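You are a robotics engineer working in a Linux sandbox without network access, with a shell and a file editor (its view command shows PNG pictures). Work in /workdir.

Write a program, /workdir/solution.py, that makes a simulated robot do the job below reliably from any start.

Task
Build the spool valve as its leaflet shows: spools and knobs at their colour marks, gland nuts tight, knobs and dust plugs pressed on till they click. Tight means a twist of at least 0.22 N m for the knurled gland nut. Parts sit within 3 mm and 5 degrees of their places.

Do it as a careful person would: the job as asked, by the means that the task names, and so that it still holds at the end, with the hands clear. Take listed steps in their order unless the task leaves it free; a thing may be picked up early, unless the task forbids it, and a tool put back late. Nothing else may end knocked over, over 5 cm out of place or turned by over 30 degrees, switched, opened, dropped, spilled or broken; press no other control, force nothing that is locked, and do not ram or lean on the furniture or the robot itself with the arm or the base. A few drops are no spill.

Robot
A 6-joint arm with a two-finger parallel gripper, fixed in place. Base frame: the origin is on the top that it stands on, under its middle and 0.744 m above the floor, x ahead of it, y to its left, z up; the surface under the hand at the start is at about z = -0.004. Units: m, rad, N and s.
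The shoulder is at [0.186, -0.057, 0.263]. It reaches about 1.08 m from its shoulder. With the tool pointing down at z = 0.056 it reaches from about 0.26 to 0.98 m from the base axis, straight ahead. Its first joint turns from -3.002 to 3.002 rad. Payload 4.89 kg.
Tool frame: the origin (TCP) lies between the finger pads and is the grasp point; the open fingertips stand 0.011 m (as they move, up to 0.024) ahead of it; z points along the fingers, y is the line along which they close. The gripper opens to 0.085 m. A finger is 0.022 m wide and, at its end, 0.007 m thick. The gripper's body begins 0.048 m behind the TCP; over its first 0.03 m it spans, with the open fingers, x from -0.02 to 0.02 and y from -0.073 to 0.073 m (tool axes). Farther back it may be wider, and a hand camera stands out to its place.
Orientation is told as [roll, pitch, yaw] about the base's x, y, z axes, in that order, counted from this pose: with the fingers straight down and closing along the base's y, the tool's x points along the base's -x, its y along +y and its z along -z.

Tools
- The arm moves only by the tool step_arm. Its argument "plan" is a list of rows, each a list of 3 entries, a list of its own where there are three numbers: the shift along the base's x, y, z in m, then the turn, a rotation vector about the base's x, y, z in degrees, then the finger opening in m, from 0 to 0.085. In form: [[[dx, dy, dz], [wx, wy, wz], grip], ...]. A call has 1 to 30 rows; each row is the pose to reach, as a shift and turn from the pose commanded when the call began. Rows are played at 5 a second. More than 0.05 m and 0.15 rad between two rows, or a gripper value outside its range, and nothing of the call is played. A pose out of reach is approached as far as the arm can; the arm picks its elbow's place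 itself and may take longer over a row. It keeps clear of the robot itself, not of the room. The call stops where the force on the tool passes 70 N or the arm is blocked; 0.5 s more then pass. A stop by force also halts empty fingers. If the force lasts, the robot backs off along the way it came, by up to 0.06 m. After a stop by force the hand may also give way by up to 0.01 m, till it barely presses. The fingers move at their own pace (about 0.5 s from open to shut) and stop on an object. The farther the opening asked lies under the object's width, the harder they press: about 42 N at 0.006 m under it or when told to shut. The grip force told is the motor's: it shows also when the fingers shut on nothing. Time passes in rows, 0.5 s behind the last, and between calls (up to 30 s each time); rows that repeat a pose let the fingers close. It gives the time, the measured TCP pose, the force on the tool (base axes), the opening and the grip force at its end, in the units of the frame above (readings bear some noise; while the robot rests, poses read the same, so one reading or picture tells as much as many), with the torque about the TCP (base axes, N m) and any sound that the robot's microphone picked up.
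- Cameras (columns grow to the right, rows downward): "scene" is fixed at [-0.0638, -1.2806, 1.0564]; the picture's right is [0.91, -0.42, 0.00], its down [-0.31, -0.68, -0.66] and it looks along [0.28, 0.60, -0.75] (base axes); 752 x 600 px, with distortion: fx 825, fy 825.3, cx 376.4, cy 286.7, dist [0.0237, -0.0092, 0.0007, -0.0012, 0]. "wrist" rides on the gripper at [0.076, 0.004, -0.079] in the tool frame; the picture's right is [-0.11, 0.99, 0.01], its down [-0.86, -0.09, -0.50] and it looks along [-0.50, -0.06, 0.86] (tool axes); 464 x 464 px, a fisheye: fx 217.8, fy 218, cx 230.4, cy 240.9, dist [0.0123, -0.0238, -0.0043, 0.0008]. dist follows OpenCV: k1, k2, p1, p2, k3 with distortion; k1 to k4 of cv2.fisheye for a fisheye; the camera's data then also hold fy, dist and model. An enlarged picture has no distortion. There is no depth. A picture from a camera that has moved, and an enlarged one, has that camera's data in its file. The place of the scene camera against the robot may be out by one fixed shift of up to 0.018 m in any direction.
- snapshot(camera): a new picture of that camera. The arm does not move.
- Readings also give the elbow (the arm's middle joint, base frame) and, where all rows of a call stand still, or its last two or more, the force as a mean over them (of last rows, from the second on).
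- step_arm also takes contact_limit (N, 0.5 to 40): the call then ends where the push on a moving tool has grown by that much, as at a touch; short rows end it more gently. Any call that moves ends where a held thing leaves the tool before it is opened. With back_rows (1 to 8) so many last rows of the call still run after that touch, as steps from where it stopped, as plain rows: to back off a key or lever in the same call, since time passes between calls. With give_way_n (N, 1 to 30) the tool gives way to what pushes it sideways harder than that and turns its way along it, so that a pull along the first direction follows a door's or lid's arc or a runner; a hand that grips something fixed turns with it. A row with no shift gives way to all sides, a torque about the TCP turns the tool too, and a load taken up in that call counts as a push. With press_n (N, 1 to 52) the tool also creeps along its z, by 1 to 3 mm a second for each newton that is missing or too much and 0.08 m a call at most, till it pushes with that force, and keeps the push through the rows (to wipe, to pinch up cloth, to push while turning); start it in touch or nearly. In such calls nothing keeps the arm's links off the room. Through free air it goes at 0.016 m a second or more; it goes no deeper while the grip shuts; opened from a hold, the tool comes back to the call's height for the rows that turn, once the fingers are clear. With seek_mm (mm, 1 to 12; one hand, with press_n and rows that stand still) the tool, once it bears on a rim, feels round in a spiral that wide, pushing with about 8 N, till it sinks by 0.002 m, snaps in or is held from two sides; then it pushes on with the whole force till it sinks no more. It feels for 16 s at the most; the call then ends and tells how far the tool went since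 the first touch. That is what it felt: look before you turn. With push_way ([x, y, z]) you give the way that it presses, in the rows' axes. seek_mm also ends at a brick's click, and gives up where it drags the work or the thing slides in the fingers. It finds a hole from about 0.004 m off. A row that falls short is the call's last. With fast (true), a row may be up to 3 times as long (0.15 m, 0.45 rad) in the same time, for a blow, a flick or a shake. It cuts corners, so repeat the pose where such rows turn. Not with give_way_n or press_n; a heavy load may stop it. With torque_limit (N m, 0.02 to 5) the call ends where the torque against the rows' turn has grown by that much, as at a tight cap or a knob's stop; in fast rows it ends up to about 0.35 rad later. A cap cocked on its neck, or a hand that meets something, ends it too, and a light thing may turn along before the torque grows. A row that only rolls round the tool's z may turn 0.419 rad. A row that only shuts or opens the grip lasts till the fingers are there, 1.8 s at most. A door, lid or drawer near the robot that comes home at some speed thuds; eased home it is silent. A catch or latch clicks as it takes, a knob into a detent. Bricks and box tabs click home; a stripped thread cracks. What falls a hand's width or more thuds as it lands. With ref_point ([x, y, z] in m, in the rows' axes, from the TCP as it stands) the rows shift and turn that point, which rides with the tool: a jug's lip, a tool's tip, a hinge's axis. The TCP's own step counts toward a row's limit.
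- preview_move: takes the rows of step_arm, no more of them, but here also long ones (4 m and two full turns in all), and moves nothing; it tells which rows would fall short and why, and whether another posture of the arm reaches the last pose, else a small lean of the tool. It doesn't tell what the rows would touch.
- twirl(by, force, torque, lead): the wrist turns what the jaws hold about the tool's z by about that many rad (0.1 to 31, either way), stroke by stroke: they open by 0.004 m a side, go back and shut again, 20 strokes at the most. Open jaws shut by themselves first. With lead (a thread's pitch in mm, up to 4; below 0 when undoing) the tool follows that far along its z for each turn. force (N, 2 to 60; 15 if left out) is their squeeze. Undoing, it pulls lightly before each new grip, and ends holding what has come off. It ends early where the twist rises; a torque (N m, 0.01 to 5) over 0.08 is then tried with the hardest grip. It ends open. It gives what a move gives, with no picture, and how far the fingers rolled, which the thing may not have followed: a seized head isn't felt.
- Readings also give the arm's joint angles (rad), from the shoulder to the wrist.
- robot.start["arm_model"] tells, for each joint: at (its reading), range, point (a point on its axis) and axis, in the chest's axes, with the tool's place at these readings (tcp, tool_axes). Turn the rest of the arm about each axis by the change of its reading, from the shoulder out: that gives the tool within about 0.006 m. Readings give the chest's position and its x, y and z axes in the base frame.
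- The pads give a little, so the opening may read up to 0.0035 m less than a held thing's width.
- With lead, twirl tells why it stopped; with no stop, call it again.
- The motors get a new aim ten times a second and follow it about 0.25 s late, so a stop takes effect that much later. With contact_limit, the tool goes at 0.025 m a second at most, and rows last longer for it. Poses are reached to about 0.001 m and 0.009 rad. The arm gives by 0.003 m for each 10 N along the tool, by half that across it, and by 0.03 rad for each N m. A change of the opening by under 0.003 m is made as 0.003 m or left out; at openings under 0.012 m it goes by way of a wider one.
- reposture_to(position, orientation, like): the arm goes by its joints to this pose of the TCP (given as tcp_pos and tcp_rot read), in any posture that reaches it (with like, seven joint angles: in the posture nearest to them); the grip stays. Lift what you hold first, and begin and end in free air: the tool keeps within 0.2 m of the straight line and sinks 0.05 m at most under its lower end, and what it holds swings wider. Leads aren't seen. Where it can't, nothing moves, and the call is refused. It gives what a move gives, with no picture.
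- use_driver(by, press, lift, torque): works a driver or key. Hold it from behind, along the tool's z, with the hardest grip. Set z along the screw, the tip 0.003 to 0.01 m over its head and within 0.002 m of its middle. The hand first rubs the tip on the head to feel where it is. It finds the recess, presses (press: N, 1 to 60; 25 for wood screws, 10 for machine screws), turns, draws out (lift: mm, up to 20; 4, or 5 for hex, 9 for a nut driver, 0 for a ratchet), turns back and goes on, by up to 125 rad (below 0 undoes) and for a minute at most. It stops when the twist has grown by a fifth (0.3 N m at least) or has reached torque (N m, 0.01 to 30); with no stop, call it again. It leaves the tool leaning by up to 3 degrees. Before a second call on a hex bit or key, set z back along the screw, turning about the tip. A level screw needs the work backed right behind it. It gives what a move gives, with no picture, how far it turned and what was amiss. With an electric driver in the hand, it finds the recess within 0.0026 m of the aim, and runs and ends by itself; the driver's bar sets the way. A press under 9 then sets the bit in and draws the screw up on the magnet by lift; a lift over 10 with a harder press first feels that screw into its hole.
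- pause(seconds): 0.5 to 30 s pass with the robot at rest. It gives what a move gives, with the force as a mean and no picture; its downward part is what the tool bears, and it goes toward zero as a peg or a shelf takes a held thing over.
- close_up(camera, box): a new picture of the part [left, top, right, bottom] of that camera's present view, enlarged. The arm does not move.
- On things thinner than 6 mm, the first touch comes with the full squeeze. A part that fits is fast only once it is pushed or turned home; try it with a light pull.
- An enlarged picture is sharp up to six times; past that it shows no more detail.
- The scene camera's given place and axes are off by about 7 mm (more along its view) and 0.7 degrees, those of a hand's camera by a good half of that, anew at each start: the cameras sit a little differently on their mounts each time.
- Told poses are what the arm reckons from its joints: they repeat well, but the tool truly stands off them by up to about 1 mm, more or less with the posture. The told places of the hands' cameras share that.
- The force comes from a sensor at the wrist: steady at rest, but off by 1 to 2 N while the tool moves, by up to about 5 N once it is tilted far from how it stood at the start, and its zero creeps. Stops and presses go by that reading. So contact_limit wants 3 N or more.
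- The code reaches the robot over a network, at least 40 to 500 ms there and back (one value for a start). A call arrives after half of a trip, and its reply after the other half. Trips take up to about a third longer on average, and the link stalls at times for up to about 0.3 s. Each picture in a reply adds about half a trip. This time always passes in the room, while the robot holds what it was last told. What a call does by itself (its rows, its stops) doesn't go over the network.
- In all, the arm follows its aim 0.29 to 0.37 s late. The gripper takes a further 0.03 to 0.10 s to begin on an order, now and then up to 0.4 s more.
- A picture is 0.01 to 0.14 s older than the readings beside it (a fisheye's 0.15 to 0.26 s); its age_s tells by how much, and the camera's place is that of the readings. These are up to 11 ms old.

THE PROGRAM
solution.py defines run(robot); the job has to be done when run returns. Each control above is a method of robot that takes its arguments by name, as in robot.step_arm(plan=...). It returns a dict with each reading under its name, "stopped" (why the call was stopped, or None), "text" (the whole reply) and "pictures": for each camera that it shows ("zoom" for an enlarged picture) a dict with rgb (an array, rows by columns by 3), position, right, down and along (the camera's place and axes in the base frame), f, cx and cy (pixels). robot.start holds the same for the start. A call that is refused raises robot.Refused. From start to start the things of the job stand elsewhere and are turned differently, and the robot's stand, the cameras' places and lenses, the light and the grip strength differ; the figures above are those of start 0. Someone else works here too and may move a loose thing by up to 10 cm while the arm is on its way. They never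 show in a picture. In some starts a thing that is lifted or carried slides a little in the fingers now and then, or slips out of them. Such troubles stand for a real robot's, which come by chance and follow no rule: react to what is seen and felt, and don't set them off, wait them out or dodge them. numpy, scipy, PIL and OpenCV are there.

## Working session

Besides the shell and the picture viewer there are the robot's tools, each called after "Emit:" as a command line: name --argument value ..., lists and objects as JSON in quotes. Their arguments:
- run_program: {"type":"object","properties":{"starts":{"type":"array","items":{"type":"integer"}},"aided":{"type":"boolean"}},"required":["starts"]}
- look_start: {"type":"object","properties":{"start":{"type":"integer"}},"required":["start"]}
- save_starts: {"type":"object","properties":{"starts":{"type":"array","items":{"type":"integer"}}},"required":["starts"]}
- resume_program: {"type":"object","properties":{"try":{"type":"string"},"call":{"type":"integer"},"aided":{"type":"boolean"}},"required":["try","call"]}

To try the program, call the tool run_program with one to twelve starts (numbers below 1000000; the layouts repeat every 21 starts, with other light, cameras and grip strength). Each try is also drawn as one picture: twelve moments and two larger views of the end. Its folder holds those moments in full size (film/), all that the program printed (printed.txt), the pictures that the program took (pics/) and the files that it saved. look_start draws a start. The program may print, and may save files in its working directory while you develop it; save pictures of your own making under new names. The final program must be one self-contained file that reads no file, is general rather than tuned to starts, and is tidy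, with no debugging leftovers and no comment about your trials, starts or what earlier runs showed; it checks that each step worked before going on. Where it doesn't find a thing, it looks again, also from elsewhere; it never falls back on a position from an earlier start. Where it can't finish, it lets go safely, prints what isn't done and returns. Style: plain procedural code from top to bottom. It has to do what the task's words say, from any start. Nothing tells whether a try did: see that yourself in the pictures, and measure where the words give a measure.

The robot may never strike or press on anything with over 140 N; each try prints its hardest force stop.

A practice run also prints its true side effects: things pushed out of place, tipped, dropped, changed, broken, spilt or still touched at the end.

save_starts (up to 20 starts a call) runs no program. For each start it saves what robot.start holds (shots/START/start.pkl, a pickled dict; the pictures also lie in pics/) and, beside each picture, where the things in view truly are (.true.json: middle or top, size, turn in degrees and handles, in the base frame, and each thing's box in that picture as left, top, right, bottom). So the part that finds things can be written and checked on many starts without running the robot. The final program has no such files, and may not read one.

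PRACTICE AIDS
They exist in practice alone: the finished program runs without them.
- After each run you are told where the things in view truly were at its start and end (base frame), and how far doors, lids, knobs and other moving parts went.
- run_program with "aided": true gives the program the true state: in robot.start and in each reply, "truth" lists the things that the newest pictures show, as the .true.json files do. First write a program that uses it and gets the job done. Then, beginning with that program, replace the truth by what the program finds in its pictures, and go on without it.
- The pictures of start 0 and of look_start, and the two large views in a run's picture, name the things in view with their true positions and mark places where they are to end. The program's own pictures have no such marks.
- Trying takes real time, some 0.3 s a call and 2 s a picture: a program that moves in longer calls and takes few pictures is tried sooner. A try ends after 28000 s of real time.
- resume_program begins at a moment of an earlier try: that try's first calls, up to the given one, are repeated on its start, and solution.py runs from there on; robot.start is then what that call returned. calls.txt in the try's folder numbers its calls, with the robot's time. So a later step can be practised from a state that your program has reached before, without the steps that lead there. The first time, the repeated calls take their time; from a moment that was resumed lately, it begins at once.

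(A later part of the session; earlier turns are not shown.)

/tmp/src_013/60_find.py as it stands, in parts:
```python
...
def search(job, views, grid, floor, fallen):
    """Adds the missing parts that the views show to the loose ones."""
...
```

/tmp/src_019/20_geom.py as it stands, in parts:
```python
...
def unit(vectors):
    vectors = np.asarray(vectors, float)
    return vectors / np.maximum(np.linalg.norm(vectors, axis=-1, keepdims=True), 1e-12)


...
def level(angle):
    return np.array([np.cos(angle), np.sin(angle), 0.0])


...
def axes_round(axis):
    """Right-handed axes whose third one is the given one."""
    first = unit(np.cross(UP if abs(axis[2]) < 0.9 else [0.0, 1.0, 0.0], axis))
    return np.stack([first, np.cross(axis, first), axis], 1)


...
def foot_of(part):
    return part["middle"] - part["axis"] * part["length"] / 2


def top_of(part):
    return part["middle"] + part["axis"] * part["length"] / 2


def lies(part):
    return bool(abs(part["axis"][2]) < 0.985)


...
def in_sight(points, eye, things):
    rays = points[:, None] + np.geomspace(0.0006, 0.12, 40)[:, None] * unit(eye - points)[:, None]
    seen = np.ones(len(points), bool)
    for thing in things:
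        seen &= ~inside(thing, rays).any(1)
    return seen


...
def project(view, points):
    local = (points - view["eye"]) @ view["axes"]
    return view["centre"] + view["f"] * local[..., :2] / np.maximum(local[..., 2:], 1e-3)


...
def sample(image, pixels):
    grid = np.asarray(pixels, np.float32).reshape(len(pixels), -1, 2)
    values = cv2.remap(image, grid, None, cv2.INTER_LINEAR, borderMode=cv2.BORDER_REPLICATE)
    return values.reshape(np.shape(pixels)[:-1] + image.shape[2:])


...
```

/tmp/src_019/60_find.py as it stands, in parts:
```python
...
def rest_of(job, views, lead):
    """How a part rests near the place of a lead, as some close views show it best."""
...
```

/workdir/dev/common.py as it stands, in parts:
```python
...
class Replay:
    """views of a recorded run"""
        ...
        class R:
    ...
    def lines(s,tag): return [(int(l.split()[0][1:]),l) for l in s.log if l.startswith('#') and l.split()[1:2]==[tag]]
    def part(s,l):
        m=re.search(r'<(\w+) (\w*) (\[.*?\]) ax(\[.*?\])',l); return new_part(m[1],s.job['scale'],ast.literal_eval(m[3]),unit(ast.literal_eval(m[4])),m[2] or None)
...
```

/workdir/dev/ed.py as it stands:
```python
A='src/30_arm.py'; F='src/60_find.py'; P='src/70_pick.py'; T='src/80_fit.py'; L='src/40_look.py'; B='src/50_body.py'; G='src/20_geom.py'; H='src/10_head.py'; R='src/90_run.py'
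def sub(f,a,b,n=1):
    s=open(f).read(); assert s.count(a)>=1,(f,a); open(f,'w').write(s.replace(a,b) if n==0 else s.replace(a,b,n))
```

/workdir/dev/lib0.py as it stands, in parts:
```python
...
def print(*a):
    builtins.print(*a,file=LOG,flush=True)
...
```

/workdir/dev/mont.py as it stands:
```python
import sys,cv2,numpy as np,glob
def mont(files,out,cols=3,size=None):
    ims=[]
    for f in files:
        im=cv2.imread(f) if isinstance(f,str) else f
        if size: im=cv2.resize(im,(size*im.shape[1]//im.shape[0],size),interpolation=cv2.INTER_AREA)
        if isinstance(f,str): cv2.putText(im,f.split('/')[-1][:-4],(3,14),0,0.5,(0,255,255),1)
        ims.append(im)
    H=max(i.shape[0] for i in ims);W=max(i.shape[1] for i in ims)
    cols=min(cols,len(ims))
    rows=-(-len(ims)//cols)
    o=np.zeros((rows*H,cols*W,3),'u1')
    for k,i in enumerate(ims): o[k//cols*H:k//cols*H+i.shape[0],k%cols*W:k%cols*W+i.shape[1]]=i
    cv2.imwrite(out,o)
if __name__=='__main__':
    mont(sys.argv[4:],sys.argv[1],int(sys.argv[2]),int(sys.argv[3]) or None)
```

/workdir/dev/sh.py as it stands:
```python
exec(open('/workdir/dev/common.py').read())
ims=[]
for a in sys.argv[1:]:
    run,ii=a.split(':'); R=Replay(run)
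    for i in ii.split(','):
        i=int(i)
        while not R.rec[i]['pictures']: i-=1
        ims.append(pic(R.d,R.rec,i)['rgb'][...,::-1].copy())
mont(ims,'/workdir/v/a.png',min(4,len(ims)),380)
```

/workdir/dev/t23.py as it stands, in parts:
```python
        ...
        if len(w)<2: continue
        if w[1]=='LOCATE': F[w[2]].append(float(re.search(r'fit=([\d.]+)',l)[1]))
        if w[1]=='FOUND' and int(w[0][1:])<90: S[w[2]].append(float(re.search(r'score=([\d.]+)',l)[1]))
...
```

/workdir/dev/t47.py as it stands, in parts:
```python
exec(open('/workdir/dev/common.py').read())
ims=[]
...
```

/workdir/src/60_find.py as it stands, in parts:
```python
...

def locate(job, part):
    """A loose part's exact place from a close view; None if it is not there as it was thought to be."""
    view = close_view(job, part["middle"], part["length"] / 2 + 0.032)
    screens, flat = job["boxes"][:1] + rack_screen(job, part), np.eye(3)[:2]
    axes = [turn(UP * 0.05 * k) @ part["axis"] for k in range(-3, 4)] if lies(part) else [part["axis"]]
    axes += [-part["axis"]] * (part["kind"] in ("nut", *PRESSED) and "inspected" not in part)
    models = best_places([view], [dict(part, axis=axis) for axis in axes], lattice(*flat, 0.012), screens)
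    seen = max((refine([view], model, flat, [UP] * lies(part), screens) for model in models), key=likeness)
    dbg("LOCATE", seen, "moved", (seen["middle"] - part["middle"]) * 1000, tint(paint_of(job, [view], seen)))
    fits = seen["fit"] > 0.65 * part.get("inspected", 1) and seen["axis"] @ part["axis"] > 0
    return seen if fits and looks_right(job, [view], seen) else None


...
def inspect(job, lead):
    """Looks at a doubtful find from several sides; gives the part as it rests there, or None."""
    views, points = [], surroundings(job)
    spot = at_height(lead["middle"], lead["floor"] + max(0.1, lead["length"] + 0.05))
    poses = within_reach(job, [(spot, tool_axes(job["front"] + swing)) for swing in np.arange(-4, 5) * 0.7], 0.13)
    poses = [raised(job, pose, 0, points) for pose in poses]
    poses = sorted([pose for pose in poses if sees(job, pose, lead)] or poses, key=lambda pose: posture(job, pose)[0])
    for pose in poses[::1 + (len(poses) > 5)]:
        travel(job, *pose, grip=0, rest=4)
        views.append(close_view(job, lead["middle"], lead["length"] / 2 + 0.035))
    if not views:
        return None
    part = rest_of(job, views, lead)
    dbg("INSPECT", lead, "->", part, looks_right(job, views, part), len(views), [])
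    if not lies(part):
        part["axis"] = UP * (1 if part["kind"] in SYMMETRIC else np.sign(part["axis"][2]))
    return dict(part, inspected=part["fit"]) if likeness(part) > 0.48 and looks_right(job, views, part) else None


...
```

```bash
cd /workdir; cat dev/sum.py | head -30; timeout 100 python dev/sum.py 019 2>&1 | cut -c1-200 | tail -40
```

```text
import sys,re,glob
for f in sorted(glob.glob(f'/workdir/runs/{sys.argv[1]}*/log.txt')):
    out=[]
    for l in open(f):
        m=re.match(r'#(\d+) (\w+) ?(.*)',l)
        if not m: continue
        if m[2]=='STEP': w=m[3].split(); out.append('%s/%s@%s:'%(w[1],w[-1][0],m[1])); continue
        if not out: out.append('pre:')
        c={'TAKE':'t' if l.rstrip().endswith('None') else 'T','DROP':'D','INSPECT':'i','FOUND':'','TRUTH':'L','SET':'S','REPLAN':'R','INSERT':'n','HELP':'H','FAILED':'!!','Traceback':'XX','UNREACHED':'x'}.get(m[2],'')
        if m[2]=='TROUBLE': c='W' if 'no way' in l else 'k' if 'take' in l else 'A' if 'aside' in l else '' if out[-1].endswith('D') else 'd'
        if m[2]=='SEATED': c='' if l.rstrip().endswith('True') and float(m[3].split('] ')[1].split()[0])>0.55 else 'u'
        out[-1]+=c
    print(f.split('/')[-2],' '.join(o for o in out if not o.endswith(':tn') and o!='pre:'))
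019_start44 sleeve/r@79:tDuuiLtn sleeve/y@135:tDiLTStn sleeve/g@203:TDLtdiLxTStn spool/r@299:tDuuiLxxTStdiLxTStn bush/g@491:tDLtn seal/y@547:tDLtn seal/g@589:tDLtn nut/r@629:tDLtn nut/y@679:tDuuiLtn n
019_start45 pre:ii sleeve/g@133:tDiLTSTStn spool/y@227:tDiLtn spool/g@277:tDLtn bush/g@350:tDiLtn seal/r@401:tDuuLtn seal/y@450:tDLtn seal/g@494:tDLtn nut/y@557:tDLtn knob/r@622:tnH knob/y@646:tDLtn p
019_start46 pre:i sleeve/r@87:tDuuiLtnnn sleeve/g@166:xTDiLTSxxxxxTStn spool/r@258:tDuuiLtn bush/r@344:tDLtn bush/y@388:tDuuLtn bush/g@436:WWiiW!! seal/r@602:tDuLtn seal/g@668: nut/g@709: knob/r@709:t
019_start47 sleeve/r@78:tDiLtn sleeve/y@135:tDiiLTSTSxxxxTStn sleeve/g@259:xxxxTiiiiiiLWiiiWiiixxTDLtn spool/y@566:tDLtn seal/y@682:tDLtn seal/g@722:xxTDAxLtn nut/r@773:tDLtn nut/y@821:tDLtn knob/r@88
019_start48 sleeve/r@79:tduuiLtnn sleeve/g@155:xxTDiLTStn spool/y@241:tDuuiLxxxTStn spool/g@319:tDiLtn bush/r@369:tDLtn nut/r@490:tDiLtn nut/y@553:tDLtiLtn nut/g@633:tDLxxTStn knob/r@704:tDiLxxxTiTiTi
019_start51 sleeve/r@78:tDuuiLtn sleeve/y@134:tDiLtn sleeve/g@183:TDiLTSxxxxxTStn spool/r@276:tD seal/y@381:tDiLtn seal/g@432:TDLtn nut/r@475:tDLtn nut/y@523:tDiLtn nut/g@577:xxxTDLtn knob/r@628:tDLtn
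019_start63 pre:i sleeve/y@103:tDiiLtn sleeve/g@163:TDiiLTStn spool/y@253:tDuuiLxxTStn spool/g@328:tDiLtn bush/y@393:tDiLtn seal/r@458:tDLtn nut/r@532:tDLtn nut/y@580:titn nut/g@613:xxxTDLtiTSTdiiiiii
```

```bash
cd /workdir && grep -n "DROP\|FAILED" runs/019_start48/log.txt | cut -c1-160; grep -n "DROP\|FAILED" runs/019_start47/log.txt | cut -c1-160;  grep -n "DROP\|FAILED" runs/019_start44/log.txt | cut -c1-160
```

```text
231:#169 DROP sleeve 6 0
341:#249 DROP spool 6 0
446:#327 DROP spool 5 0
514:#379 DROP bush 2 0
691:#500 DROP nut 5 0
771:#562 DROP nut 3 0
874:#643 DROP nut 4 0
964:#712 DROP knob 6 0
1782:#1440 FAILED the knob at red was not found
1798:#1451 DROP knob 6 0
1863:#1500 DROP knob 10 0
1995:#1599 DROP plug 5 0
120:#89 DROP sleeve 10 0
195:#143 DROP sleeve 5 0
676:#520 DROP sleeve 6 0
752:#574 DROP spool 3 0
918:#690 DROP seal 9 0
985:#735 DROP seal 4 0.0251
1052:#783 DROP nut 6 0
1114:#830 DROP nut 6 0
1200:#894 DROP knob 3 0
1259:#936 DROP knob 3 0
3653:#2669 FAILED the knob at yellow could not be fitted
3669:#2680 DROP knob 10 0
3852:#2825 DROP plug 7 0
3965:#2911 DROP plug 3 0
120:#89 DROP sleeve 3 0
194:#143 DROP sleeve 2 0
287:#213 DROP sleeve 3 0
413:#307 DROP spool 9 0
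675:#499 DROP bush 2 0
753:#556 DROP seal 5 0
809:#597 DROP seal 10 0
867:#639 DROP nut 10 0
935:#688 DROP nut 11 0
1015:#749 DROP nut 8 0
1195:#888 DROP knob 9 0
1310:#974 DROP knob 8 0
1366:#1015 DROP knob 11 0
1399:#1038 DROP plug 9 0
1432:#1061 DROP plug 5 0
1646:#1264 FAILED the plug in port T was not found
```

```bash
cd /workdir && timeout 100 python dev/sum.py 019 2>&1 | tr ' ' '\n' | awk 'length($0)>26 || /start/' | cut -c1-220; sed -n 960,1080p runs/019_start48/log.txt | grep -v "step_arm\|preview\|close_up\|snapshot" | cut -c1-220 | head -50
```

```text
019_start44
spool/r@299:tDuuiLxxTStdiLxTStn
nut/g@741:tDLtixxxTdiLTSTStn
019_start45
019_start46
sleeve/g@166:xTDiLTSxxxxxTStn
019_start47
sleeve/y@135:tDiiLTSTSxxxxTStn
sleeve/g@259:xxxxTiiiiiiLWiiiWiiixxTDLtn
knob/y@928:tDLtnnnnnnnnnnnnASitnnnnnnnnnnnnASitnnnnnnnnnnnnASiLtnnnnnnnnnnnnASiLtnnnnnnnnnnnnASiLtnnnnnnnnnnnnASiLtnnnnnnnnnnnnASiLtnnnnnnnnnnnnASiLtnnnnnnnnnnnnASiLtnnnnnnnnnnnnASiLtnnnnnnnnnnnnASiLtnnnnnnnnnnnnASiLtnnn
plug/P@2753:tiiiLtitDuuLxTStitnH
plug/T@2901:TDiLtiTSTdiiLTSTStn
019_start48
knob/r@704:tDiLxxxTiTiTiLTiLTiLTiLTiLTiLTiLTiLTiLTiLTiLTLWWWi!!
knob/g@1492:tDuuiLxxTSTStnH
plug/P@1590:tDLtdiLtixxTSxxxxxxxxTStn
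019_start51
sleeve/g@183:TDiLTSxxxxxTStn
plug/T@830:xxTDLtiTSxxxTStn
019_start63
nut/g@613:xxxTDLtiTSTdiiiiiiLWiiiiiiWixxtixxTSTdiLtn
  710 fetch/take/set_grip {'plan': 3} t 1782.5 [0.242, -0.7505, 0.023] [-0.002, 0.003, 0.72] F [-0.06, -0.08, 0.81] Tz -0.04 g 0.025 39.0 
#710 HELD <knob red [0.0003, 0.0002, 0.0166] ax[0.003, -0.002, -1.0] score=1.075>
  711 deliver/insert/travel {'plan': 9} t 1785.1 [0.271, -0.6351, 0.147] [0.0, -0.002, 0.409] F [-0.1, -0.1, 0.3] Tz -0.03 g 0.0371 0.0 ['heard: thud']
  712 deliver/insert/travel {'plan': 3} t 1786.7 [0.271, -0.6352, 0.1469] [0.002, -0.004, 0.409] F [-0.27, -0.18, 0.33] Tz -0.04 g 0.0 29.8 
#712 DROP knob 6 0
#712 TROUBLE None 0 [heard: thud]
  713 deliver/note_loss/set_grip {'plan': 3} t 1788.3 [0.271, -0.6352, 0.1469] [0.002, -0.004, 0.409] F [-0.28, -0.17, 0.37] Tz -0.03 g 0.0147 0.1 
  714 fit_part/deliver/note_loss {'seconds': 3} t 1791.9 [0.271, -0.6352, 0.1469] [0.002, -0.004, 0.409] F [-0.3, -0.2, 0.35] Tz -0.03 g 0.0147 0.0 
  715 look_round/wide_views/travel {'plan': 11} t 1795.0 [0.24, -0.4759, 0.1807] [0.002, 0.002, 0.023] F [-0.96, -0.35, 0.6] Tz -0.03 g 0.0 31.9 
  717 look_round/wide_views/travel {'plan': 9} t 1797.9 [0.2416, -0.5567, 0.1815] [0.002, 0.002, 0.023] F [-0.64, 0.02, 0.37] Tz -0.03 g 0.0 32.4 
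  719 look_round/wide_views/travel {'plan': 9} t 1800.8 [0.2434, -0.6374, 0.1816] [0.002, 0.002, 0.023] F [-0.41, -0.53, 0.14] Tz -0.04 g 0.0 32.2 
  721 look_round/wide_views/travel {'plan': 9} t 1803.8 [0.245, -0.718, 0.1813] [0.002, 0.002, 0.023] F [-0.03, -0.39, 0.32] Tz -0.04 g 0.0 32.0 
  723 look_round/wide_views/travel {'plan': 11} t 1807.2 [0.4419, -0.7136, 0.1814] [0.002, 0.002, 0.023] F [-0.35, -0.35, 0.5] Tz -0.04 g 0.0 32.2 
  725 look_round/wide_views/travel {'plan': 9} t 1810.1 [0.4405, -0.6327, 0.1813] [0.002, 0.002, 0.023] F [-0.84, 0.25, 0.23] Tz -0.03 g 0.0 31.9 
  727 look_round/wide_views/travel {'plan': 9} t 1813.0 [0.4388, -0.5523, 0.1813] [-0.002, 0.0, 0.023] F [-0.79, -0.39, -0.03] Tz -0.04 g 0.0 32.4 
  729 look_round/wide_views/travel {'plan': 9} t 1815.9 [0.4364, -0.4719, 0.1811] [-0.002, 0.0, 0.023] F [-0.55, 0.04, 0.41] Tz -0.02 g 0.0 32.1 
#730 FOUND <plug  [0.2487, -0.6965, 0.0025] ax[0.0, 0.0, 1.0] score=1.149>
#730 FOUND <plug  [0.3061, -0.7633, 0.0025] ax[0.0, 0.0, 1.0] score=1.141>
  731 try_leads/inspect/travel {'plan': 19} t 1830.3 [0.2829, -0.8753, 0.0926] [-0.001, 0.002, 0.716] F [-1.04, -0.31, 1.27] Tz -0.03 g 0.0 32.4 
  733 try_leads/inspect/travel {'plan': 17} t 1834.7 [0.283, -0.8755, 0.0929] [-0.003, 0.002, -0.675] F [-0.56, -0.21, 0.12] Tz -0.03 g 0.0 32.1 
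  735 try_leads/inspect/travel {'plan': 17} t 1839.0 [0.2832, -0.8756, 0.0933] [-0.002, -0.003, -2.082] F [-1.39, -0.97, 0.69] Tz -0.02 g 0.0 32.1 
  737 try_leads/inspect/travel {'plan': 17} t 1843.4 [0.2833, -0.8754, 0.0932] [-0.003, -0.005, 2.819] F [-0.76, -0.63, 0.1] Tz -0.04 g 0.0 32.0 
#738 INSPECT <knob red [0.2978, -0.9335, 0.0064] ax[0.0, 0.0, 1.0] score=0.4851> -> <knob red [0.2977, -0.9382, 0.0055] ax[-0.993, 0.118, -0.012] fit=0.84 score=0.7383> True 4 []
#738 FOUND <knob red [0.2977, -0.9382, 0.0055] ax[-0.993, 0.118, -0.012] fit=0.84 score=0.7383>
#738 TRUTH [[red knob, [0.297, -0.939, 0.005], 90]] missing []
#745 UNREACHED [0.078, -0.4191, 0.0185] False
#748 UNREACHED [0.0779, -0.4235, 0.0185] False
#751 UNREACHED [0.0794, -0.4277, 0.0185] False
#754 TAKE knob at red <knob red [0.2977, -0.9382, 0.0055] ax[-0.993, 0.118, -0.012] fit=0.84 score=0.7383> 9.228 [-98.0, -20.0] 0.04342 [-0.0, -0.0, 0.0167] [3.142, [0.0905, -0.4214, -0.0072], 0]
  755 fetch/approach/travel {'plan': 20} t 1858.8 [0.2637, -0.8713, 0.075] [0.002, 0.0, -1.695] F [-0.33, -0.32, 0.98] Tz -0.05 g 0.0429 0.1 
#756 LOCATE <knob red [0.2974, -0.9386, 0.0055] ax[-0.993, 0.121, -0.012] fit=0.7692 score=0.3746> moved [-0.2591, -0.364, 0.0] [195.1944, 0.1353]
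  757 look_again/inspect/travel {'plan': 20} t 1863.9 [0.2834, -0.8798, 0.0933] [0.002, -0.002, 0.723] F [-0.5, 0.0, 0.6] Tz -0.04 g 0.0 22.7 
  758 look_again/inspect/travel {'plan': 5} t 1865.7 [0.2832, -0.8798, 0.0929] [0.002, -0.002, 0.723] F [-0.42, 0.04, 0.35] Tz -0.04 g 0.0 22.4 
  760 look_again/inspect/travel {'plan': 17} t 1870.1 [0.283, -0.8804, 0.0923] [0.002, -0.002, -0.681] F [-0.68, -0.27, 0.59] Tz -0.03 g 0.0 22.4 
  762 look_again/inspect/travel {'plan': 17} t 1874.6 [0.2831, -0.8802, 0.0926] [0.0, 0.0, -2.074] F [-0.7, -0.3, 0.01] Tz -0.03 g 0.0 22.1 
  764 look_again/inspect/travel {'plan': 17} t 1879.0 [0.2822, -0.8796, 0.0924] [0.0, 0.0, 2.822] F [-0.65, -0.23, 0.14] Tz -0.02 g 0.0 22.1 
#765 INSPECT <knob red [0.2977, -0.9382, 0.0055] ax[-0.993, 0.118, -0.012] fit=0.84 score=0.7383> -> <knob red [0.2976, -0.9381, 0.0055] ax[-0.993, 0.114, -0.012] fit=0.8429 score=0.7186> True 4 []
#780 TAKE knob at red <knob red [0.2976, -0.9381, 0.0055] ax[-0.993, 0.114, -0.012] fit=0.8429 score=0.7186> 9.23 [-98.0, -20.0] 0.04343 [-0.0, 0.0, 0.0167] [3.142, [0.0905, -0.4214, -0.0072], 0]
  781 fetch/approach/travel {'plan': 20} t 1895.0 [0.2642, -0.8709, 0.075] [0.002, 0.0, -1.686] F [-0.59, -0.42, 0.36] Tz -0.01 g 0.0435 0.2 
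#782 LOCATE <knob red [0.2975, -0.9384, 0.0055] ax[-0.994, 0.111, -0.012] fit=0.7368 score=0.4173> moved [-0.1224, -0.3147, 0.0] [198.0488, 0.1517]
  783 look_again/inspect/travel {'plan': 20} t 1900.2 [0.2826, -0.8804, 0.0927] [-0.002, 0.002, 0.717] F [-0.9, 0.3, -0.5] Tz -0.03 g 0.0 28.1 
  784 look_again/inspect/travel {'plan': 5} t 1902.0 [0.2826, -0.8803, 0.0925] [-0.002, 0.002, 0.726] F [-0.89, -0.06, -0.29] Tz -0.04 g 0.0 28.2 
  786 look_again/inspect/travel {'plan': 17} t 1906.4 [0.283, -0.8797, 0.0926] [-0.002, 0.001, -0.676] F [-0.77, -0.06, 0.44] Tz -0.03 g 0.0 28.4 
  788 look_again/inspect/travel {'plan': 17} t 1910.8 [0.2831, -0.88, 0.093] [-0.003, 0.0, -2.077] F [-0.92, -0.42, 0.1] Tz -0.02 g 0.0 28.8 
  790 look_again/inspect/travel {'plan': 17} t 1915.2 [0.2832, -0.88, 0.0928] [0.0, -0.003, 2.818] F [-0.8, -1.25, 0.16] Tz -0.04 g 0.0 28.6 
#791 INSPECT <knob red [0.2976, -0.9381, 0.0055] ax[-0.993, 0.114, -0.012] fit=0.8429 score=0.7186> -> <knob red [0.2976, -0.938, 0.0056] ax[-0.993, 0.118, -0.006] fit=0.8399 score=0.7182> True 4 []
#806 TAKE knob at red <knob red [0.2976, -0.938, 0.0056] ax[-0.993, 0.118, -0.006] fit=0.8399 score=0.7182> 9.23 [-98.0, -20.0] 0.04332 [0.0, 0.0, 0.0167] [3.142, [0.0905, -0.4214, -0.0072], 0]
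  807 fetch/approach/travel {'plan': 20} t 1930.8 [0.2644, -0.871, 0.0748] [0.002, -0.002, -1.693] F [-0.95, -0.85, 0.76] Tz -0.04 g 0.0429 0.0 
#808 LOCATE <knob red [0.2973, -0.9383, 0.0056] ax[-0.99, 0.138, -0.006] fit=0.7898 score=0.3903> moved [-0.3169, -0.3654, 0.0] [195.4275, 0.1504]
  809 look_round/wide_views/travel {'plan': 20} t 1936.0 [0.2458, -0.7179, 0.1815] [-0.002, 0.005, 0.022] F [-0.95, -0.5, -0.18] Tz -0.03 g 0.0 32.4 
```

```bash
cd /workdir && timeout 200 python dev/sh.py 019_start48:756,732,734 2>&1 | tail -3 | cut -c1-200; sed -n 1259,1400p runs/019_start47/log.txt | grep "^#" | cut -c1-220 | head -40
```

```text
#936 DROP knob 3 0
#936 TROUBLE None 0 []
#954 FOUND <knob yellow [0.3834, -0.5039, 0.0038] ax[0.0, 0.0, 1.0] score=1.218>
#954 TRUTH [[steel sleeve, [0.33, -0.407, 0.023], 180], [steel sleeve, [0.329, -0.341, 0.023], 180], [yellow knob, [0.384, -0.504, 0.004], 180]] missing []
#955 TAKE knob at yellow <knob yellow [0.3834, -0.5039, 0.0038] ax[0.0, 0.0, 1.0] score=1.218> 9.52 [-20.0, 0.0] 0.04162 [0.0, 0.0, 0.0162] None
#957 LOCATE <knob yellow [0.385, -0.5043, 0.0038] ax[0.0, 0.0, 1.0] fit=0.8034 score=0.7507> moved [1.6148, -0.3991, 0.0] [37.4774, 0.6957]
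#960 HELD <knob yellow [0.0007, -0.0, 0.0164] ax[0.0, 0.001, -1.0] score=1.218>
#962 HOLD knob [0.12, 0.22, 0.0] [1.35, 0.36, -1.75] lean 0.3 fit 0.6662 0.8781
#964 INSERT knob at yellow foot over inside/home 3.564 11.22 off [0.51, -0.04] [0.9, 0.5, 1.7]
#966 HOLD knob [-0.0, 0.01, 0.0] [0.09, -0.0, -0.08] lean -0.5 fit 0.8637 0.8583
#968 INSERT knob at yellow foot over inside/home 3.665 11.32 off [0.21, -0.03] [1, 0.2, 1.8]
#970 HOLD knob [0.0, -0.0, 0.0] [0.2, -0.02, -0.19] lean -0.6 fit 0.8764 0.8782
#972 INSERT knob at yellow foot over inside/home 3.57 11.23 off [0.08, 0.61] [1.2, 0.3, 0.8]
#974 HOLD knob [-0.01, 0.01, 0.0] [0.38, -0.01, -0.35] lean -1.5 fit 0.8472 0.8632
#976 INSERT knob at yellow foot over inside/home 3.57 11.23 off [-0.35, -0.16] [1.2, 0.3, 1.1]
#978 HOLD knob [-0.01, -0.0, -0.0] [0.03, -0.0, -0.06] lean 0 fit 0.8689 0.8764
#980 INSERT knob at yellow foot over inside/home 3.57 11.23 off [0.86, 0.31] [1.3, 0.4, 1]
#982 HOLD knob [0.0, 0.01, 0.0] [0.13, 0.01, -0.13] lean -0.3 fit 0.8659 0.8562
#984 INSERT knob at yellow foot over inside/home 3.57 11.23 off [-0.85, 0.36] [1.5, 0.7, 1.5]
#986 HOLD knob [0.01, -0.0, -0.0] [0.18, -0.01, -0.18] lean -0.5 fit 0.8569 0.8689
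#988 INSERT knob at yellow foot over inside/home 3.67 11.33 off [0.42, -0.69] [1.2, 0.3, 1.2]
#990 HOLD knob [-0.01, 0.0, -0.0] [0.03, 0.0, -0.06] lean 0.1 fit 0.8764 0.8764
#992 INSERT knob at yellow foot over inside/home 3.77 11.43 off [0.76, 0.71] [1.3, 0.1, 0.8]
#994 HOLD knob [0.0, -0.01, 0.0] [0.35, -0.02, -0.33] lean -1.2 fit 0.8719 0.8796
#996 INSERT knob at yellow foot over inside/home 3.47 11.13 off [-0.85, -0.35] [1.5, 0.1, 1.6]
#998 HOLD knob [-0.01, 0.01, -0.0] [0.18, -0.02, -0.2] lean -0.5 fit 0.8809 0.8906
#1000 INSERT knob at yellow foot over inside/home 3.77 11.43 off [1.62, -0.61] [1.5, 0.5, 1.1]
#1002 HOLD knob [-0.0, 0.0, -0.0] [0.46, -0.02, -0.45] lean -1.5 fit 0.8592 0.8839
#1004 INSERT knob at yellow foot over inside/home 3.67 11.33 off [-0.32, 1.45] [1.6, 0.9, 1.6]
#1006 HOLD knob [-0.01, -0.0, -0.0] [0.44, -0.02, -0.43] lean -1.4 fit 0.8914 0.8794
#1008 INSERT knob at yellow foot over inside/home 3.67 11.33 off [-0.51, -1.84] [0.8, 0.9, 1.3]
#1009 TROUBLE put aside <knob yellow [0.002, 0.0004, 0.0146] ax[-0.005, 0.0, -1.0] fit=0.8914 score=1.218>
#1014 HOLD knob [-0.19, 0.03, 0.0] [0.14, 0.03, -0.35] lean -0.3 fit 0.8392 0.8561
#1016 SET <knob yellow [0.3499, -0.6011, 0.0038] ax[0.0, -0.0, 1.0] fit=0.8392 score=1.218>
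#1029 INSPECT <knob yellow [0.3499, -0.6011, 0.0038] ax[0.0, -0.0, 1.0] fit=0.8392 score=1.218> -> <knob yellow [0.349, -0.6005, 0.0055] ax[0.003, -0.0, 1.0] fit=0.7409 score=0.9026> True 5 []
#1030 TAKE knob at yellow <knob yellow [0.349, -0.6005, 0.0055] ax[0.0, 0.0, 1.0] fit=0.7409 score=0.9026> 9.66 [0.0, 0.0] 0.04162 [0.0, 0.0, 0.0162] None
#1033 LOCATE <knob yellow [0.3488, -0.6001, 0.0055] ax[0.0, 0.0, 1.0] fit=0.8148 score=0.7517> moved [-0.2247, 0.3283, 0.0] [37.6887, 0.698]
#1036 HELD <knob yellow [0.0005, -0.0006, 0.0164] ax[0.002, 0.002, -1.0] fit=0.7409 score=0.9026>
#1038 HOLD knob [0.63, 0.38, -0.0] [0.8, 0.41, -0.1] lean -1.4 fit 0.8861 0.8592
```

View /workdir/v/a.png

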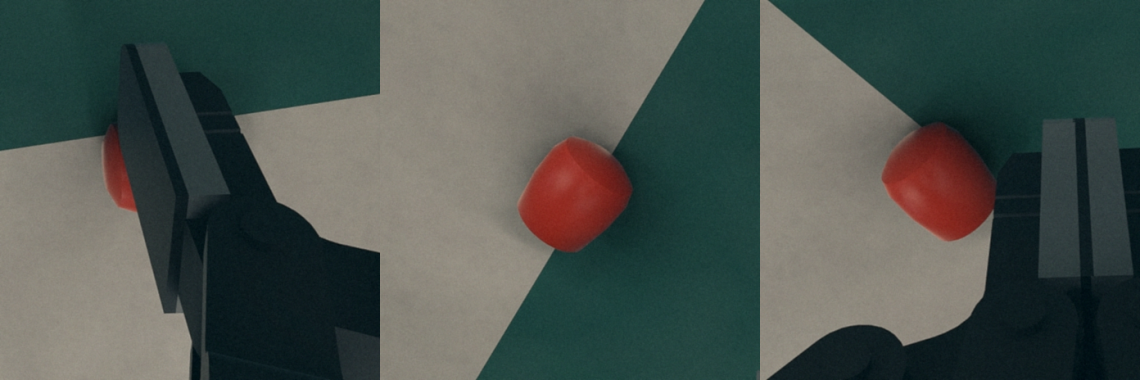

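```bash
cd /workdir && grep -n "LOCATE <knob" runs/019_start47/log.txt | head -4 | cut -c1-150; timeout 200 python dev/sh.py 019_start47:957,962,931 2>&1 | tail -3 | cut -c1-200
```

```text
1193:#889 LOCATE <knob red [0.3492, -0.6467, 0.0038] ax[0.0, 0.0, 1.0] fit=0.9121 score=0.7537> moved [-0.4019, 0.4501, 0.0] [353.0994, 0.7021]
1229:#915 LOCATE <knob red [0.3494, -0.6501, 0.0038] ax[0.0, 0.0, 1.0] fit=0.8949 score=0.7546> moved [1.5889, 1.408, 0.0] [352.9984, 0.6899]
1252:#931 LOCATE <knob yellow [0.393, -0.5497, 0.0038] ax[0.0, 0.0, 1.0] fit=0.9427 score=0.7697> moved [0.2397, 0.4397, 0.0] [41.077, 0.7285]
1285:#957 LOCATE <knob yellow [0.385, -0.5043, 0.0038] ax[0.0, 0.0, 1.0] fit=0.8034 score=0.7507> moved [1.6148, -0.3991, 0.0] [37.4774, 0.6957]
```

View /workdir/v/a.png

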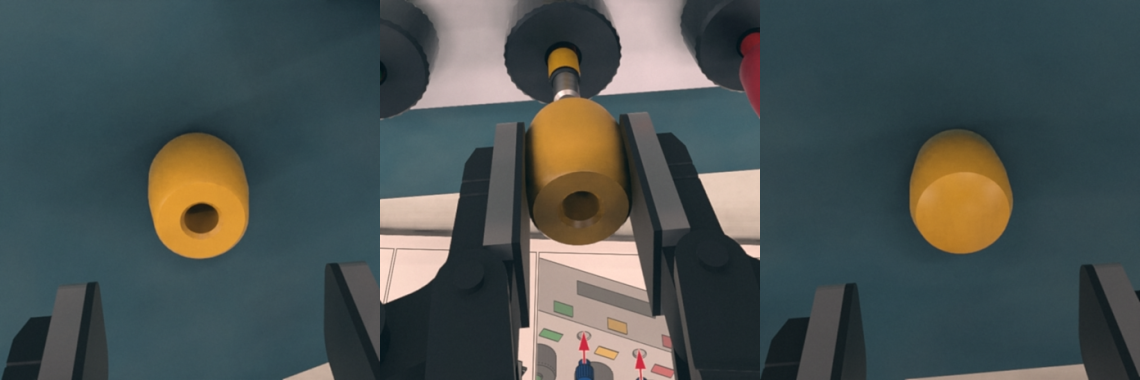

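```bash
cd /workdir && cat dev/common.py; for f in runs/01[4-9]*/log.txt; do grep "TRUTH" $f | grep -oE "^#[0-9]+|\[(knurled gland nut|[a-z]+ knob|dust plug), \[[^]]*\], 1[5-8][0-9]\]" | awk -v f=$f '/^#/{c=$0;next}{print f,c,$0}' | awk '!s[$3 $4 $5 $6]++' ; done | cut -c1-160 | head -50
```

```text
import glob,sys,pickle,json,time
sys.path.insert(0,'/workdir/dev')
for f in sorted(glob.glob('/workdir/src/*.py')): exec(compile(open(f).read(),f,'exec'))
from mont import mont
np.set_printoptions(precision=4,suppress=True,linewidth=170)
def overlay(view,parts,screens=(),k=1,spacing=0.001,crop=None):
    im=cv2.resize(view['rgb'][...,::-1],None,fx=k,fy=k,interpolation=cv2.INTER_CUBIC).copy()
    for p in parts:
        _,px,_,w=drawn(view,p,spacing,screens)
        for q,ww in zip(px,w):
            x,y=np.round((q+0.5)*k-0.5).astype(int)
            if 0<=x<im.shape[1] and 0<=y<im.shape[0]: im[y,x]=(255,0,255) if ww>0.5 else (255,255,0)
    if crop:
        c=((project(view,parts[0]['middle'])+0.5)*k).astype(int)
        im=cv2.getRectSubPix(im,(crop+1,crop+1),(float(c[0]),float(c[1])))
    return im
def load(run):
    d=glob.glob(f'/workdir/runs/{run}')[0]
    rec=pickle.load(open(d+'/rec.pkl','rb'))
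    files=sorted(glob.glob(d+'/pics/*.png'),key=lambda f:int(f.split('/')[-1].split('_')[0]))
    files=[f for f in files if not f.split('/')[-1].startswith('000_')]
    rec[0].setdefault('_file',d+'/pics/000_scene.png')
    todo=[r for r in rec[1:] if r.setdefault('pictures',{}) and '_file' not in r]
    for r,f in zip(todo,files[-len(todo):]): r['_file']=f
    return d,rec
def pic(d,rec,i):
    name,p=next(iter(rec[i]['pictures'].items()))
    return dict(p,rgb=cv2.imread(rec[i]['_file'])[...,::-1].copy())
def old_survey(k,run='009'):
    pics,job=pickle.load(open('/workdir/runs/%s_start%s/survey.pkl'%(run,k),'rb'))
    return [prepare(straighten(job,dict(p,gap=0.0),level(0))) for p in pics],job
_w=open('/workdir/dev/wrap.py').read(); exec(_w[_w.index('def _fmt'):_w.index('def dbg')])
def dbg(*a): print(*map(_fmt,a))
import re,ast
class Replay:
    """views of a recorded run"""
    def __init__(s,run):
        s.d,s.rec=load(run); s.job=pickle.load(open(s.d+'/job.pkl','rb')); s.log=open(s.d+'/log.txt').read().splitlines()
    def now(s,i):
        while 'tcp_pos' not in s.rec[i]: i-=1
        return s.rec[i]
    def at(s,i):
        class R:
            def close_up(_,**k): return {'pictures':{'zoom':pic(s.d,s.rec,i)}}
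            def snapshot(_,**k): return {'pictures':{'wrist':pic(s.d,s.rec,i)}}
        return dict(s.job,robot=R(),now=s.now(i))
    def view(s,i): return close_view(s.at(i),np.zeros(3),0.03) if 'zoom' in s.rec[i]['pictures'] else wide_view(s.at(i))
    def lines(s,tag): return [(int(l.split()[0][1:]),l) for l in s.log if l.startswith('#') and l.split()[1:2]==[tag]]
    def part(s,l):
        m=re.search(r'<(\w+) (\w*) (\[.*?\]) ax(\[.*?\])',l); return new_part(m[1],s.job['scale'],ast.literal_eval(m[3]),unit(ast.literal_eval(m[4])),m[2] or None)
    def holds(s):
        H=s.lines('HELD')
        for i,l in s.lines('HOLD'):
            p=s.part([x for j,x in H if j<i][-1]); p['middle'][1]=0; p['axis']=unit(p['axis']*[1,0,1]); yield i,p
runs/019_start44/log.txt #767 [knurled gland nut, [0.346, -0.78, 0.001], 180]
runs/019_start47/log.txt #954 [yellow knob, [0.384, -0.504, 0.004], 180]
runs/019_start47/log.txt #1197 [yellow knob, [0.349, -0.601, 0.004], 180]
runs/019_start47/log.txt #2393 [yellow knob, [0.349, -0.6, 0.004], 180]
runs/019_start63/log.txt #647 [knurled gland nut, [0.354, -0.714, 0.006], 180]
```

```bash
cd /workdir && cat > /tmp/e.py <<'EOF'
exec(open('dev/ed.py').read())
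sub(F,'''def locate(job, part):''','''def right_way_round(views, part):
    """A knob turned so that its foot is the end in which a hole shows; its outline hardly tells that."""
    ring, votes = np.array([level(angle) for angle in range(19)]) @ axes_round(part["axis"]).T, 0
    for view in views * (part["kind"] == "knob"):
        facing = unit(view["eye"] - part["middle"]) @ part["axis"]
        end = top_of(part) if facing > 0 else foot_of(part)
        if abs(facing) > 0.6 and in_sight(end + 0.007 * ring, view["eye"], view["screens"]).all():
            inner, outer = (np.median(sample(view["shades"], project(view, end + r * ring))) for r in (0.002, 0.007))
            dbg("ENDS", facing, inner / outer)
            votes += facing if inner > 0.75 * outer else -facing
    return dict(part, axis=-part["axis"]) if votes < 0 else part


def locate(job, part):''')
sub(F,'''    dbg("LOCATE", seen,''','''    seen = right_way_round([view], seen)
    dbg("LOCATE", seen,''')
sub(F,'''    part = rest_of(job, views, lead)
''','''    part = right_way_round(views, rest_of(job, views, lead))
''')
EOF
python /tmp/e.py; cat > dev/t48.py <<'EOF'
exec(open('/workdir/dev/common.py').read())
out=[]
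def dbg(*a):
    if a[0]=='ENDS': out.append((round(float(a[1]),2),round(float(a[2]),2)))
for run in sorted(glob.glob('/workdir/runs/01[3-9]*')):
    try: R=Replay(run.split('/')[-1])
    except Exception as e: continue
    res=[]
    for i,l in R.lines('LOCATE'):
        if '<knob' not in l: continue
        p=R.part(l); out.clear(); q=right_way_round([R.view(i)],p)
        res.append(f"{'L' if lies(p) else ''}{p['colour'][0]}{[o[1]*np.sign(o[0]).item() for o in out]}{'FLIP@%d'%i if q['axis']@p['axis']<0 else ''}")
    for i,l in R.lines('INSPECT'):
        if '-> <knob' not in l or ' True ' not in l: continue
        p=R.part(l.split('->')[1]); n=int(l.split(' True ')[1].split()[0])
        if float(re.search(r'fit=([\d.]+)',l.split('->')[1])[1])<0.5: continue
        idx=[j for j in range(i,i-40,-1) if 'zoom' in R.rec[j].get('pictures',{})][:n]
        out.clear(); q=right_way_round([R.view(j) for j in idx],p)
        res.append(f"I{'L' if lies(p) else ''}{p['colour'][0]}{[o[1]*np.sign(o[0]).item() for o in out]}{'FLIP@%d'%i if q['axis']@p['axis']<0 else ''}")
    print(run[-11:],' '.join(res[:14]).replace(', ',','))
EOF
timeout 550 python dev/t48.py 2>&1 | cut -c1-260 | tail -50
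```

```text
/013_start0 
/013_start1 r[1.11] y[1.02]
/013_start2 r[0.99] y[0.99] g[0.98]
/013_start4 r[1.15] y[1.02] g[1.04]
/013_start5 r[0.96] y[1.03] g[1.01]
/013_start6 r[1.26] y[1.05] g[1.09]
/013_start7 
/013_start8 r[1.52] y[1.04] y[1.0] y[1.01] Ly[1.28]
/013_start9 r[0.96] y[1.01] g[1.04]
014_start21 
014_start22 
014_start28 
014_start29 
016_start21 r[1.07] r[1.29] Lr[] r[1.26] y[1.0] y[1.28] g[1.07] ILr[] Ir[1.56,0.84,0.96,1.4]
016_start22 r[1.52] r[1.38] y[1.01] Ig[1.07,1.08,1.09,1.21] Ig[1.02,1.13,1.1,1.26] Ig[1.03,1.09,1.09,1.26] Ig[1.07,1.08,1.14,1.24] Ig[1.05,1.1,1.08,1.23] Ig[0.98,0.69,1.13,1.25] Ig[1.05,1.12,1.07,1.29]
016_start28 
016_start29 r[0.79] y[1.07] y[1.05] Ly[] y[1.09] ILy[]
017_start23 r[0.98] r[0.82] Lr[] Lr[] Lr[] r[0.98] r[0.71]FLIP@964 g[1.28] ILr[] ILr[] Ir[1.4,0.75,0.85,1.47]
017_start24 r[0.8] r[1.17] g[0.99] g[1.0]
017_start26 y[1.0] g[1.01] g[1.0]
017_start42 r[1.17] r[1.13] g[1.07] g[1.07]
017_start43 r[1.1] r[1.07] y[1.0] g[1.14] g[1.18]
018_start23 r[0.96] r[0.98] g[1.22]
018_start24 r[1.08] r[0.92] Lr[] Lr[] r[1.48] ILr[]
018_start25 r[-1.0]FLIP@957 r[1.1] y[1.04] y[1.02] g[1.08] Lg[] Lg[] g[1.27] ILg[]
018_start27 r[1.35] y[1.07] y[0.99] Ly[] y[1.09] g[1.09] g[0.97] ILy[] Ig[1.33,0.91,0.92,1.18]
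018_start30 r[1.05] r[1.07] y[1.01] g[1.22] g[1.07] Ig[1.03,0.96,0.95,1.13] Ig[0.97,1.01,0.91,1.09,1.25]
018_start49 r[1.08] y[1.02] y[1.03] g[1.14] g[1.13]
018_start50 r[1.33] y[1.06] g[0.99] g[1.0] Ig[1.4,0.89,0.91,1.13]
019_start44 r[0.99] r[1.08] Lr[] Lr[] r[1.35] y[0.99] y[1.01] g[1.1] ILr[]
019_start45 r[1.0] y[1.03] y[1.04] g[0.99]
019_start46 r[1.14] r[0.78] Lr[] r[1.47] y[1.05] ILr[]
019_start47 r[0.98] r[0.99] y[1.03] y[0.39]FLIP@957 y[0.4]FLIP@1033 y[0.41]FLIP@1109 y[0.4]FLIP@1201 y[0.4]FLIP@1293 y[0.4]FLIP@1385 y[0.4]FLIP@1477 y[0.4]FLIP@1569 y[0.39]FLIP@1661 y[0.39]FLIP@1753 y[0.4]FLIP@1845
019_start48 r[1.33] Lr[] Lr[] Lr[] Lr[] Lr[] Lr[] Lr[] Lr[] Lr[] Lr[] Lr[] Lr[] Lr[]
019_start51 r[0.96] r[0.96] y[1.01] g[1.06] Lg[] Lg[] g[1.21] ILg[]
019_start63 r[1.09] r[1.23] y[1.0] y[1.11] Ly[] Ly[] y[1.08] g[1.05] Ig[1.31,0.89,1.02,1.21] Ig[1.25,0.89,0.98,1.22] Ig[1.33,0.9,1.01,1.22] Ig[1.33,0.89,0.99,1.18] Ig[1.31,0.88,0.96,1.2] Ig[1.27,0.88,0.99,1.2]
```

```bash
cd /workdir && cat > /tmp/e.py <<'EOF'
exec(open('dev/ed.py').read())
sub(F,'''            inner, outer = (np.median(sample(view["shades"], project(view, end + r * ring))) for r in (0.002, 0.007))
''','''            pixels = project(view, end + np.array([0.002 * ring, 0.007 * ring]))
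            inner, outer = np.median(sample(view["shades"], pixels).max(2), 1)
''')
sub(F,'inner > 0.75 * outer','inner > 0.7 * outer')
EOF
python /tmp/e.py; timeout 550 python dev/t48.py 2>&1 | grep "\[" | cut -c1-200 | tail -50
```

```text
/013_start1 r[1.0] y[1.03]
/013_start2 r[1.03] y[1.0] g[1.0]
/013_start4 r[1.0] y[1.01] g[1.0]
/013_start5 r[1.05] y[1.03] g[1.01]
/013_start6 r[1.06] y[1.04] g[1.07]
/013_start8 r[1.09] y[1.03] y[1.01] y[1.01] Ly[1.08]
/013_start9 r[1.03] y[1.0] g[1.05]
016_start21 r[1.08] r[1.07] Lr[] r[1.06] y[1.02] y[1.25] g[1.01] ILr[] Ir[1.08,0.98,1.01,1.04]
016_start22 r[1.08] r[1.06] y[1.0] Ig[0.97,0.96,0.94,1.1] Ig[0.97,0.96,0.95,1.09] Ig[0.97,0.97,0.97,1.07] Ig[1.0,0.98,1.0,1.1] Ig[0.98,0.94,0.99,1.08] Ig[0.98,0.78,0.98,1.1] Ig[0.98,0.97,0.99,1.11]
016_start29 r[1.01] y[1.05] y[1.03] Ly[] y[1.06] ILy[]
017_start23 r[1.02] r[0.99] Lr[] Lr[] Lr[] r[1.04] r[0.92] g[1.14] ILr[] ILr[] Ir[1.05,0.95,0.96,1.07]
017_start24 r[1.0] r[1.02] g[1.01] g[1.03]
017_start26 y[1.01] g[1.0] g[1.01]
017_start42 r[1.06] r[1.08] g[1.01] g[1.03]
017_start43 r[1.0] r[1.0] y[1.0] g[1.0] g[1.03]
018_start23 r[1.04] r[1.03] g[1.11]
018_start24 r[1.0] r[1.0] Lr[] Lr[] r[1.09] ILr[]
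018_start25 r[-1.0]FLIP@957 r[1.01] y[1.02] y[1.01] g[1.02] Lg[] Lg[] g[1.1] ILg[]
018_start27 r[1.06] y[1.04] y[0.99] Ly[] y[1.07] g[1.04] g[0.98] ILy[] Ig[1.07,0.95,0.96,1.08]
018_start30 r[1.05] r[1.04] y[1.01] g[1.1] g[1.0] Ig[1.04,0.96,0.97,1.03] Ig[1.01,1.01,0.97,1.05,1.11]
018_start49 r[1.0] y[1.02] y[1.03] g[1.03] g[1.06]
018_start50 r[1.04] y[1.04] g[1.0] g[0.99] Ig[1.07,0.94,0.94,1.06]
019_start44 r[1.03] r[1.07] Lr[] Lr[] r[1.09] y[0.99] y[1.0] g[1.07] ILr[]
019_start45 r[0.98] y[1.03] y[1.05] g[1.03]
019_start46 r[1.02] r[1.0] Lr[] r[1.11] y[1.03] ILr[]
019_start47 r[1.03] r[1.03] y[1.02] y[0.39]FLIP@957 y[0.42]FLIP@1033 y[0.41]FLIP@1109 y[0.42]FLIP@1201 y[0.41]FLIP@1293 y[0.41]FLIP@1385 y[0.41]FLIP@1477 y[0.42]FLIP@1569 y[0.41]FLIP@1661 y[0.41]FLIP@
019_start48 r[1.07] Lr[] Lr[] Lr[] Lr[] Lr[] Lr[] Lr[] Lr[] Lr[] Lr[] Lr[] Lr[] Lr[]
019_start51 r[1.03] r[1.02] y[1.0] g[1.06] Lg[] Lg[] g[1.12] ILg[]
019_start63 r[1.01] r[1.03] y[1.01] y[1.09] Ly[] Ly[] y[1.07] g[1.02] Ig[1.08,0.98,0.99,1.08] Ig[1.06,0.96,0.99,1.1] Ig[1.09,0.97,1.01,1.1] Ig[1.07,0.97,0.98,1.09] Ig[1.07,0.97,0.99,1.1] Ig[1.06,0.95,
```

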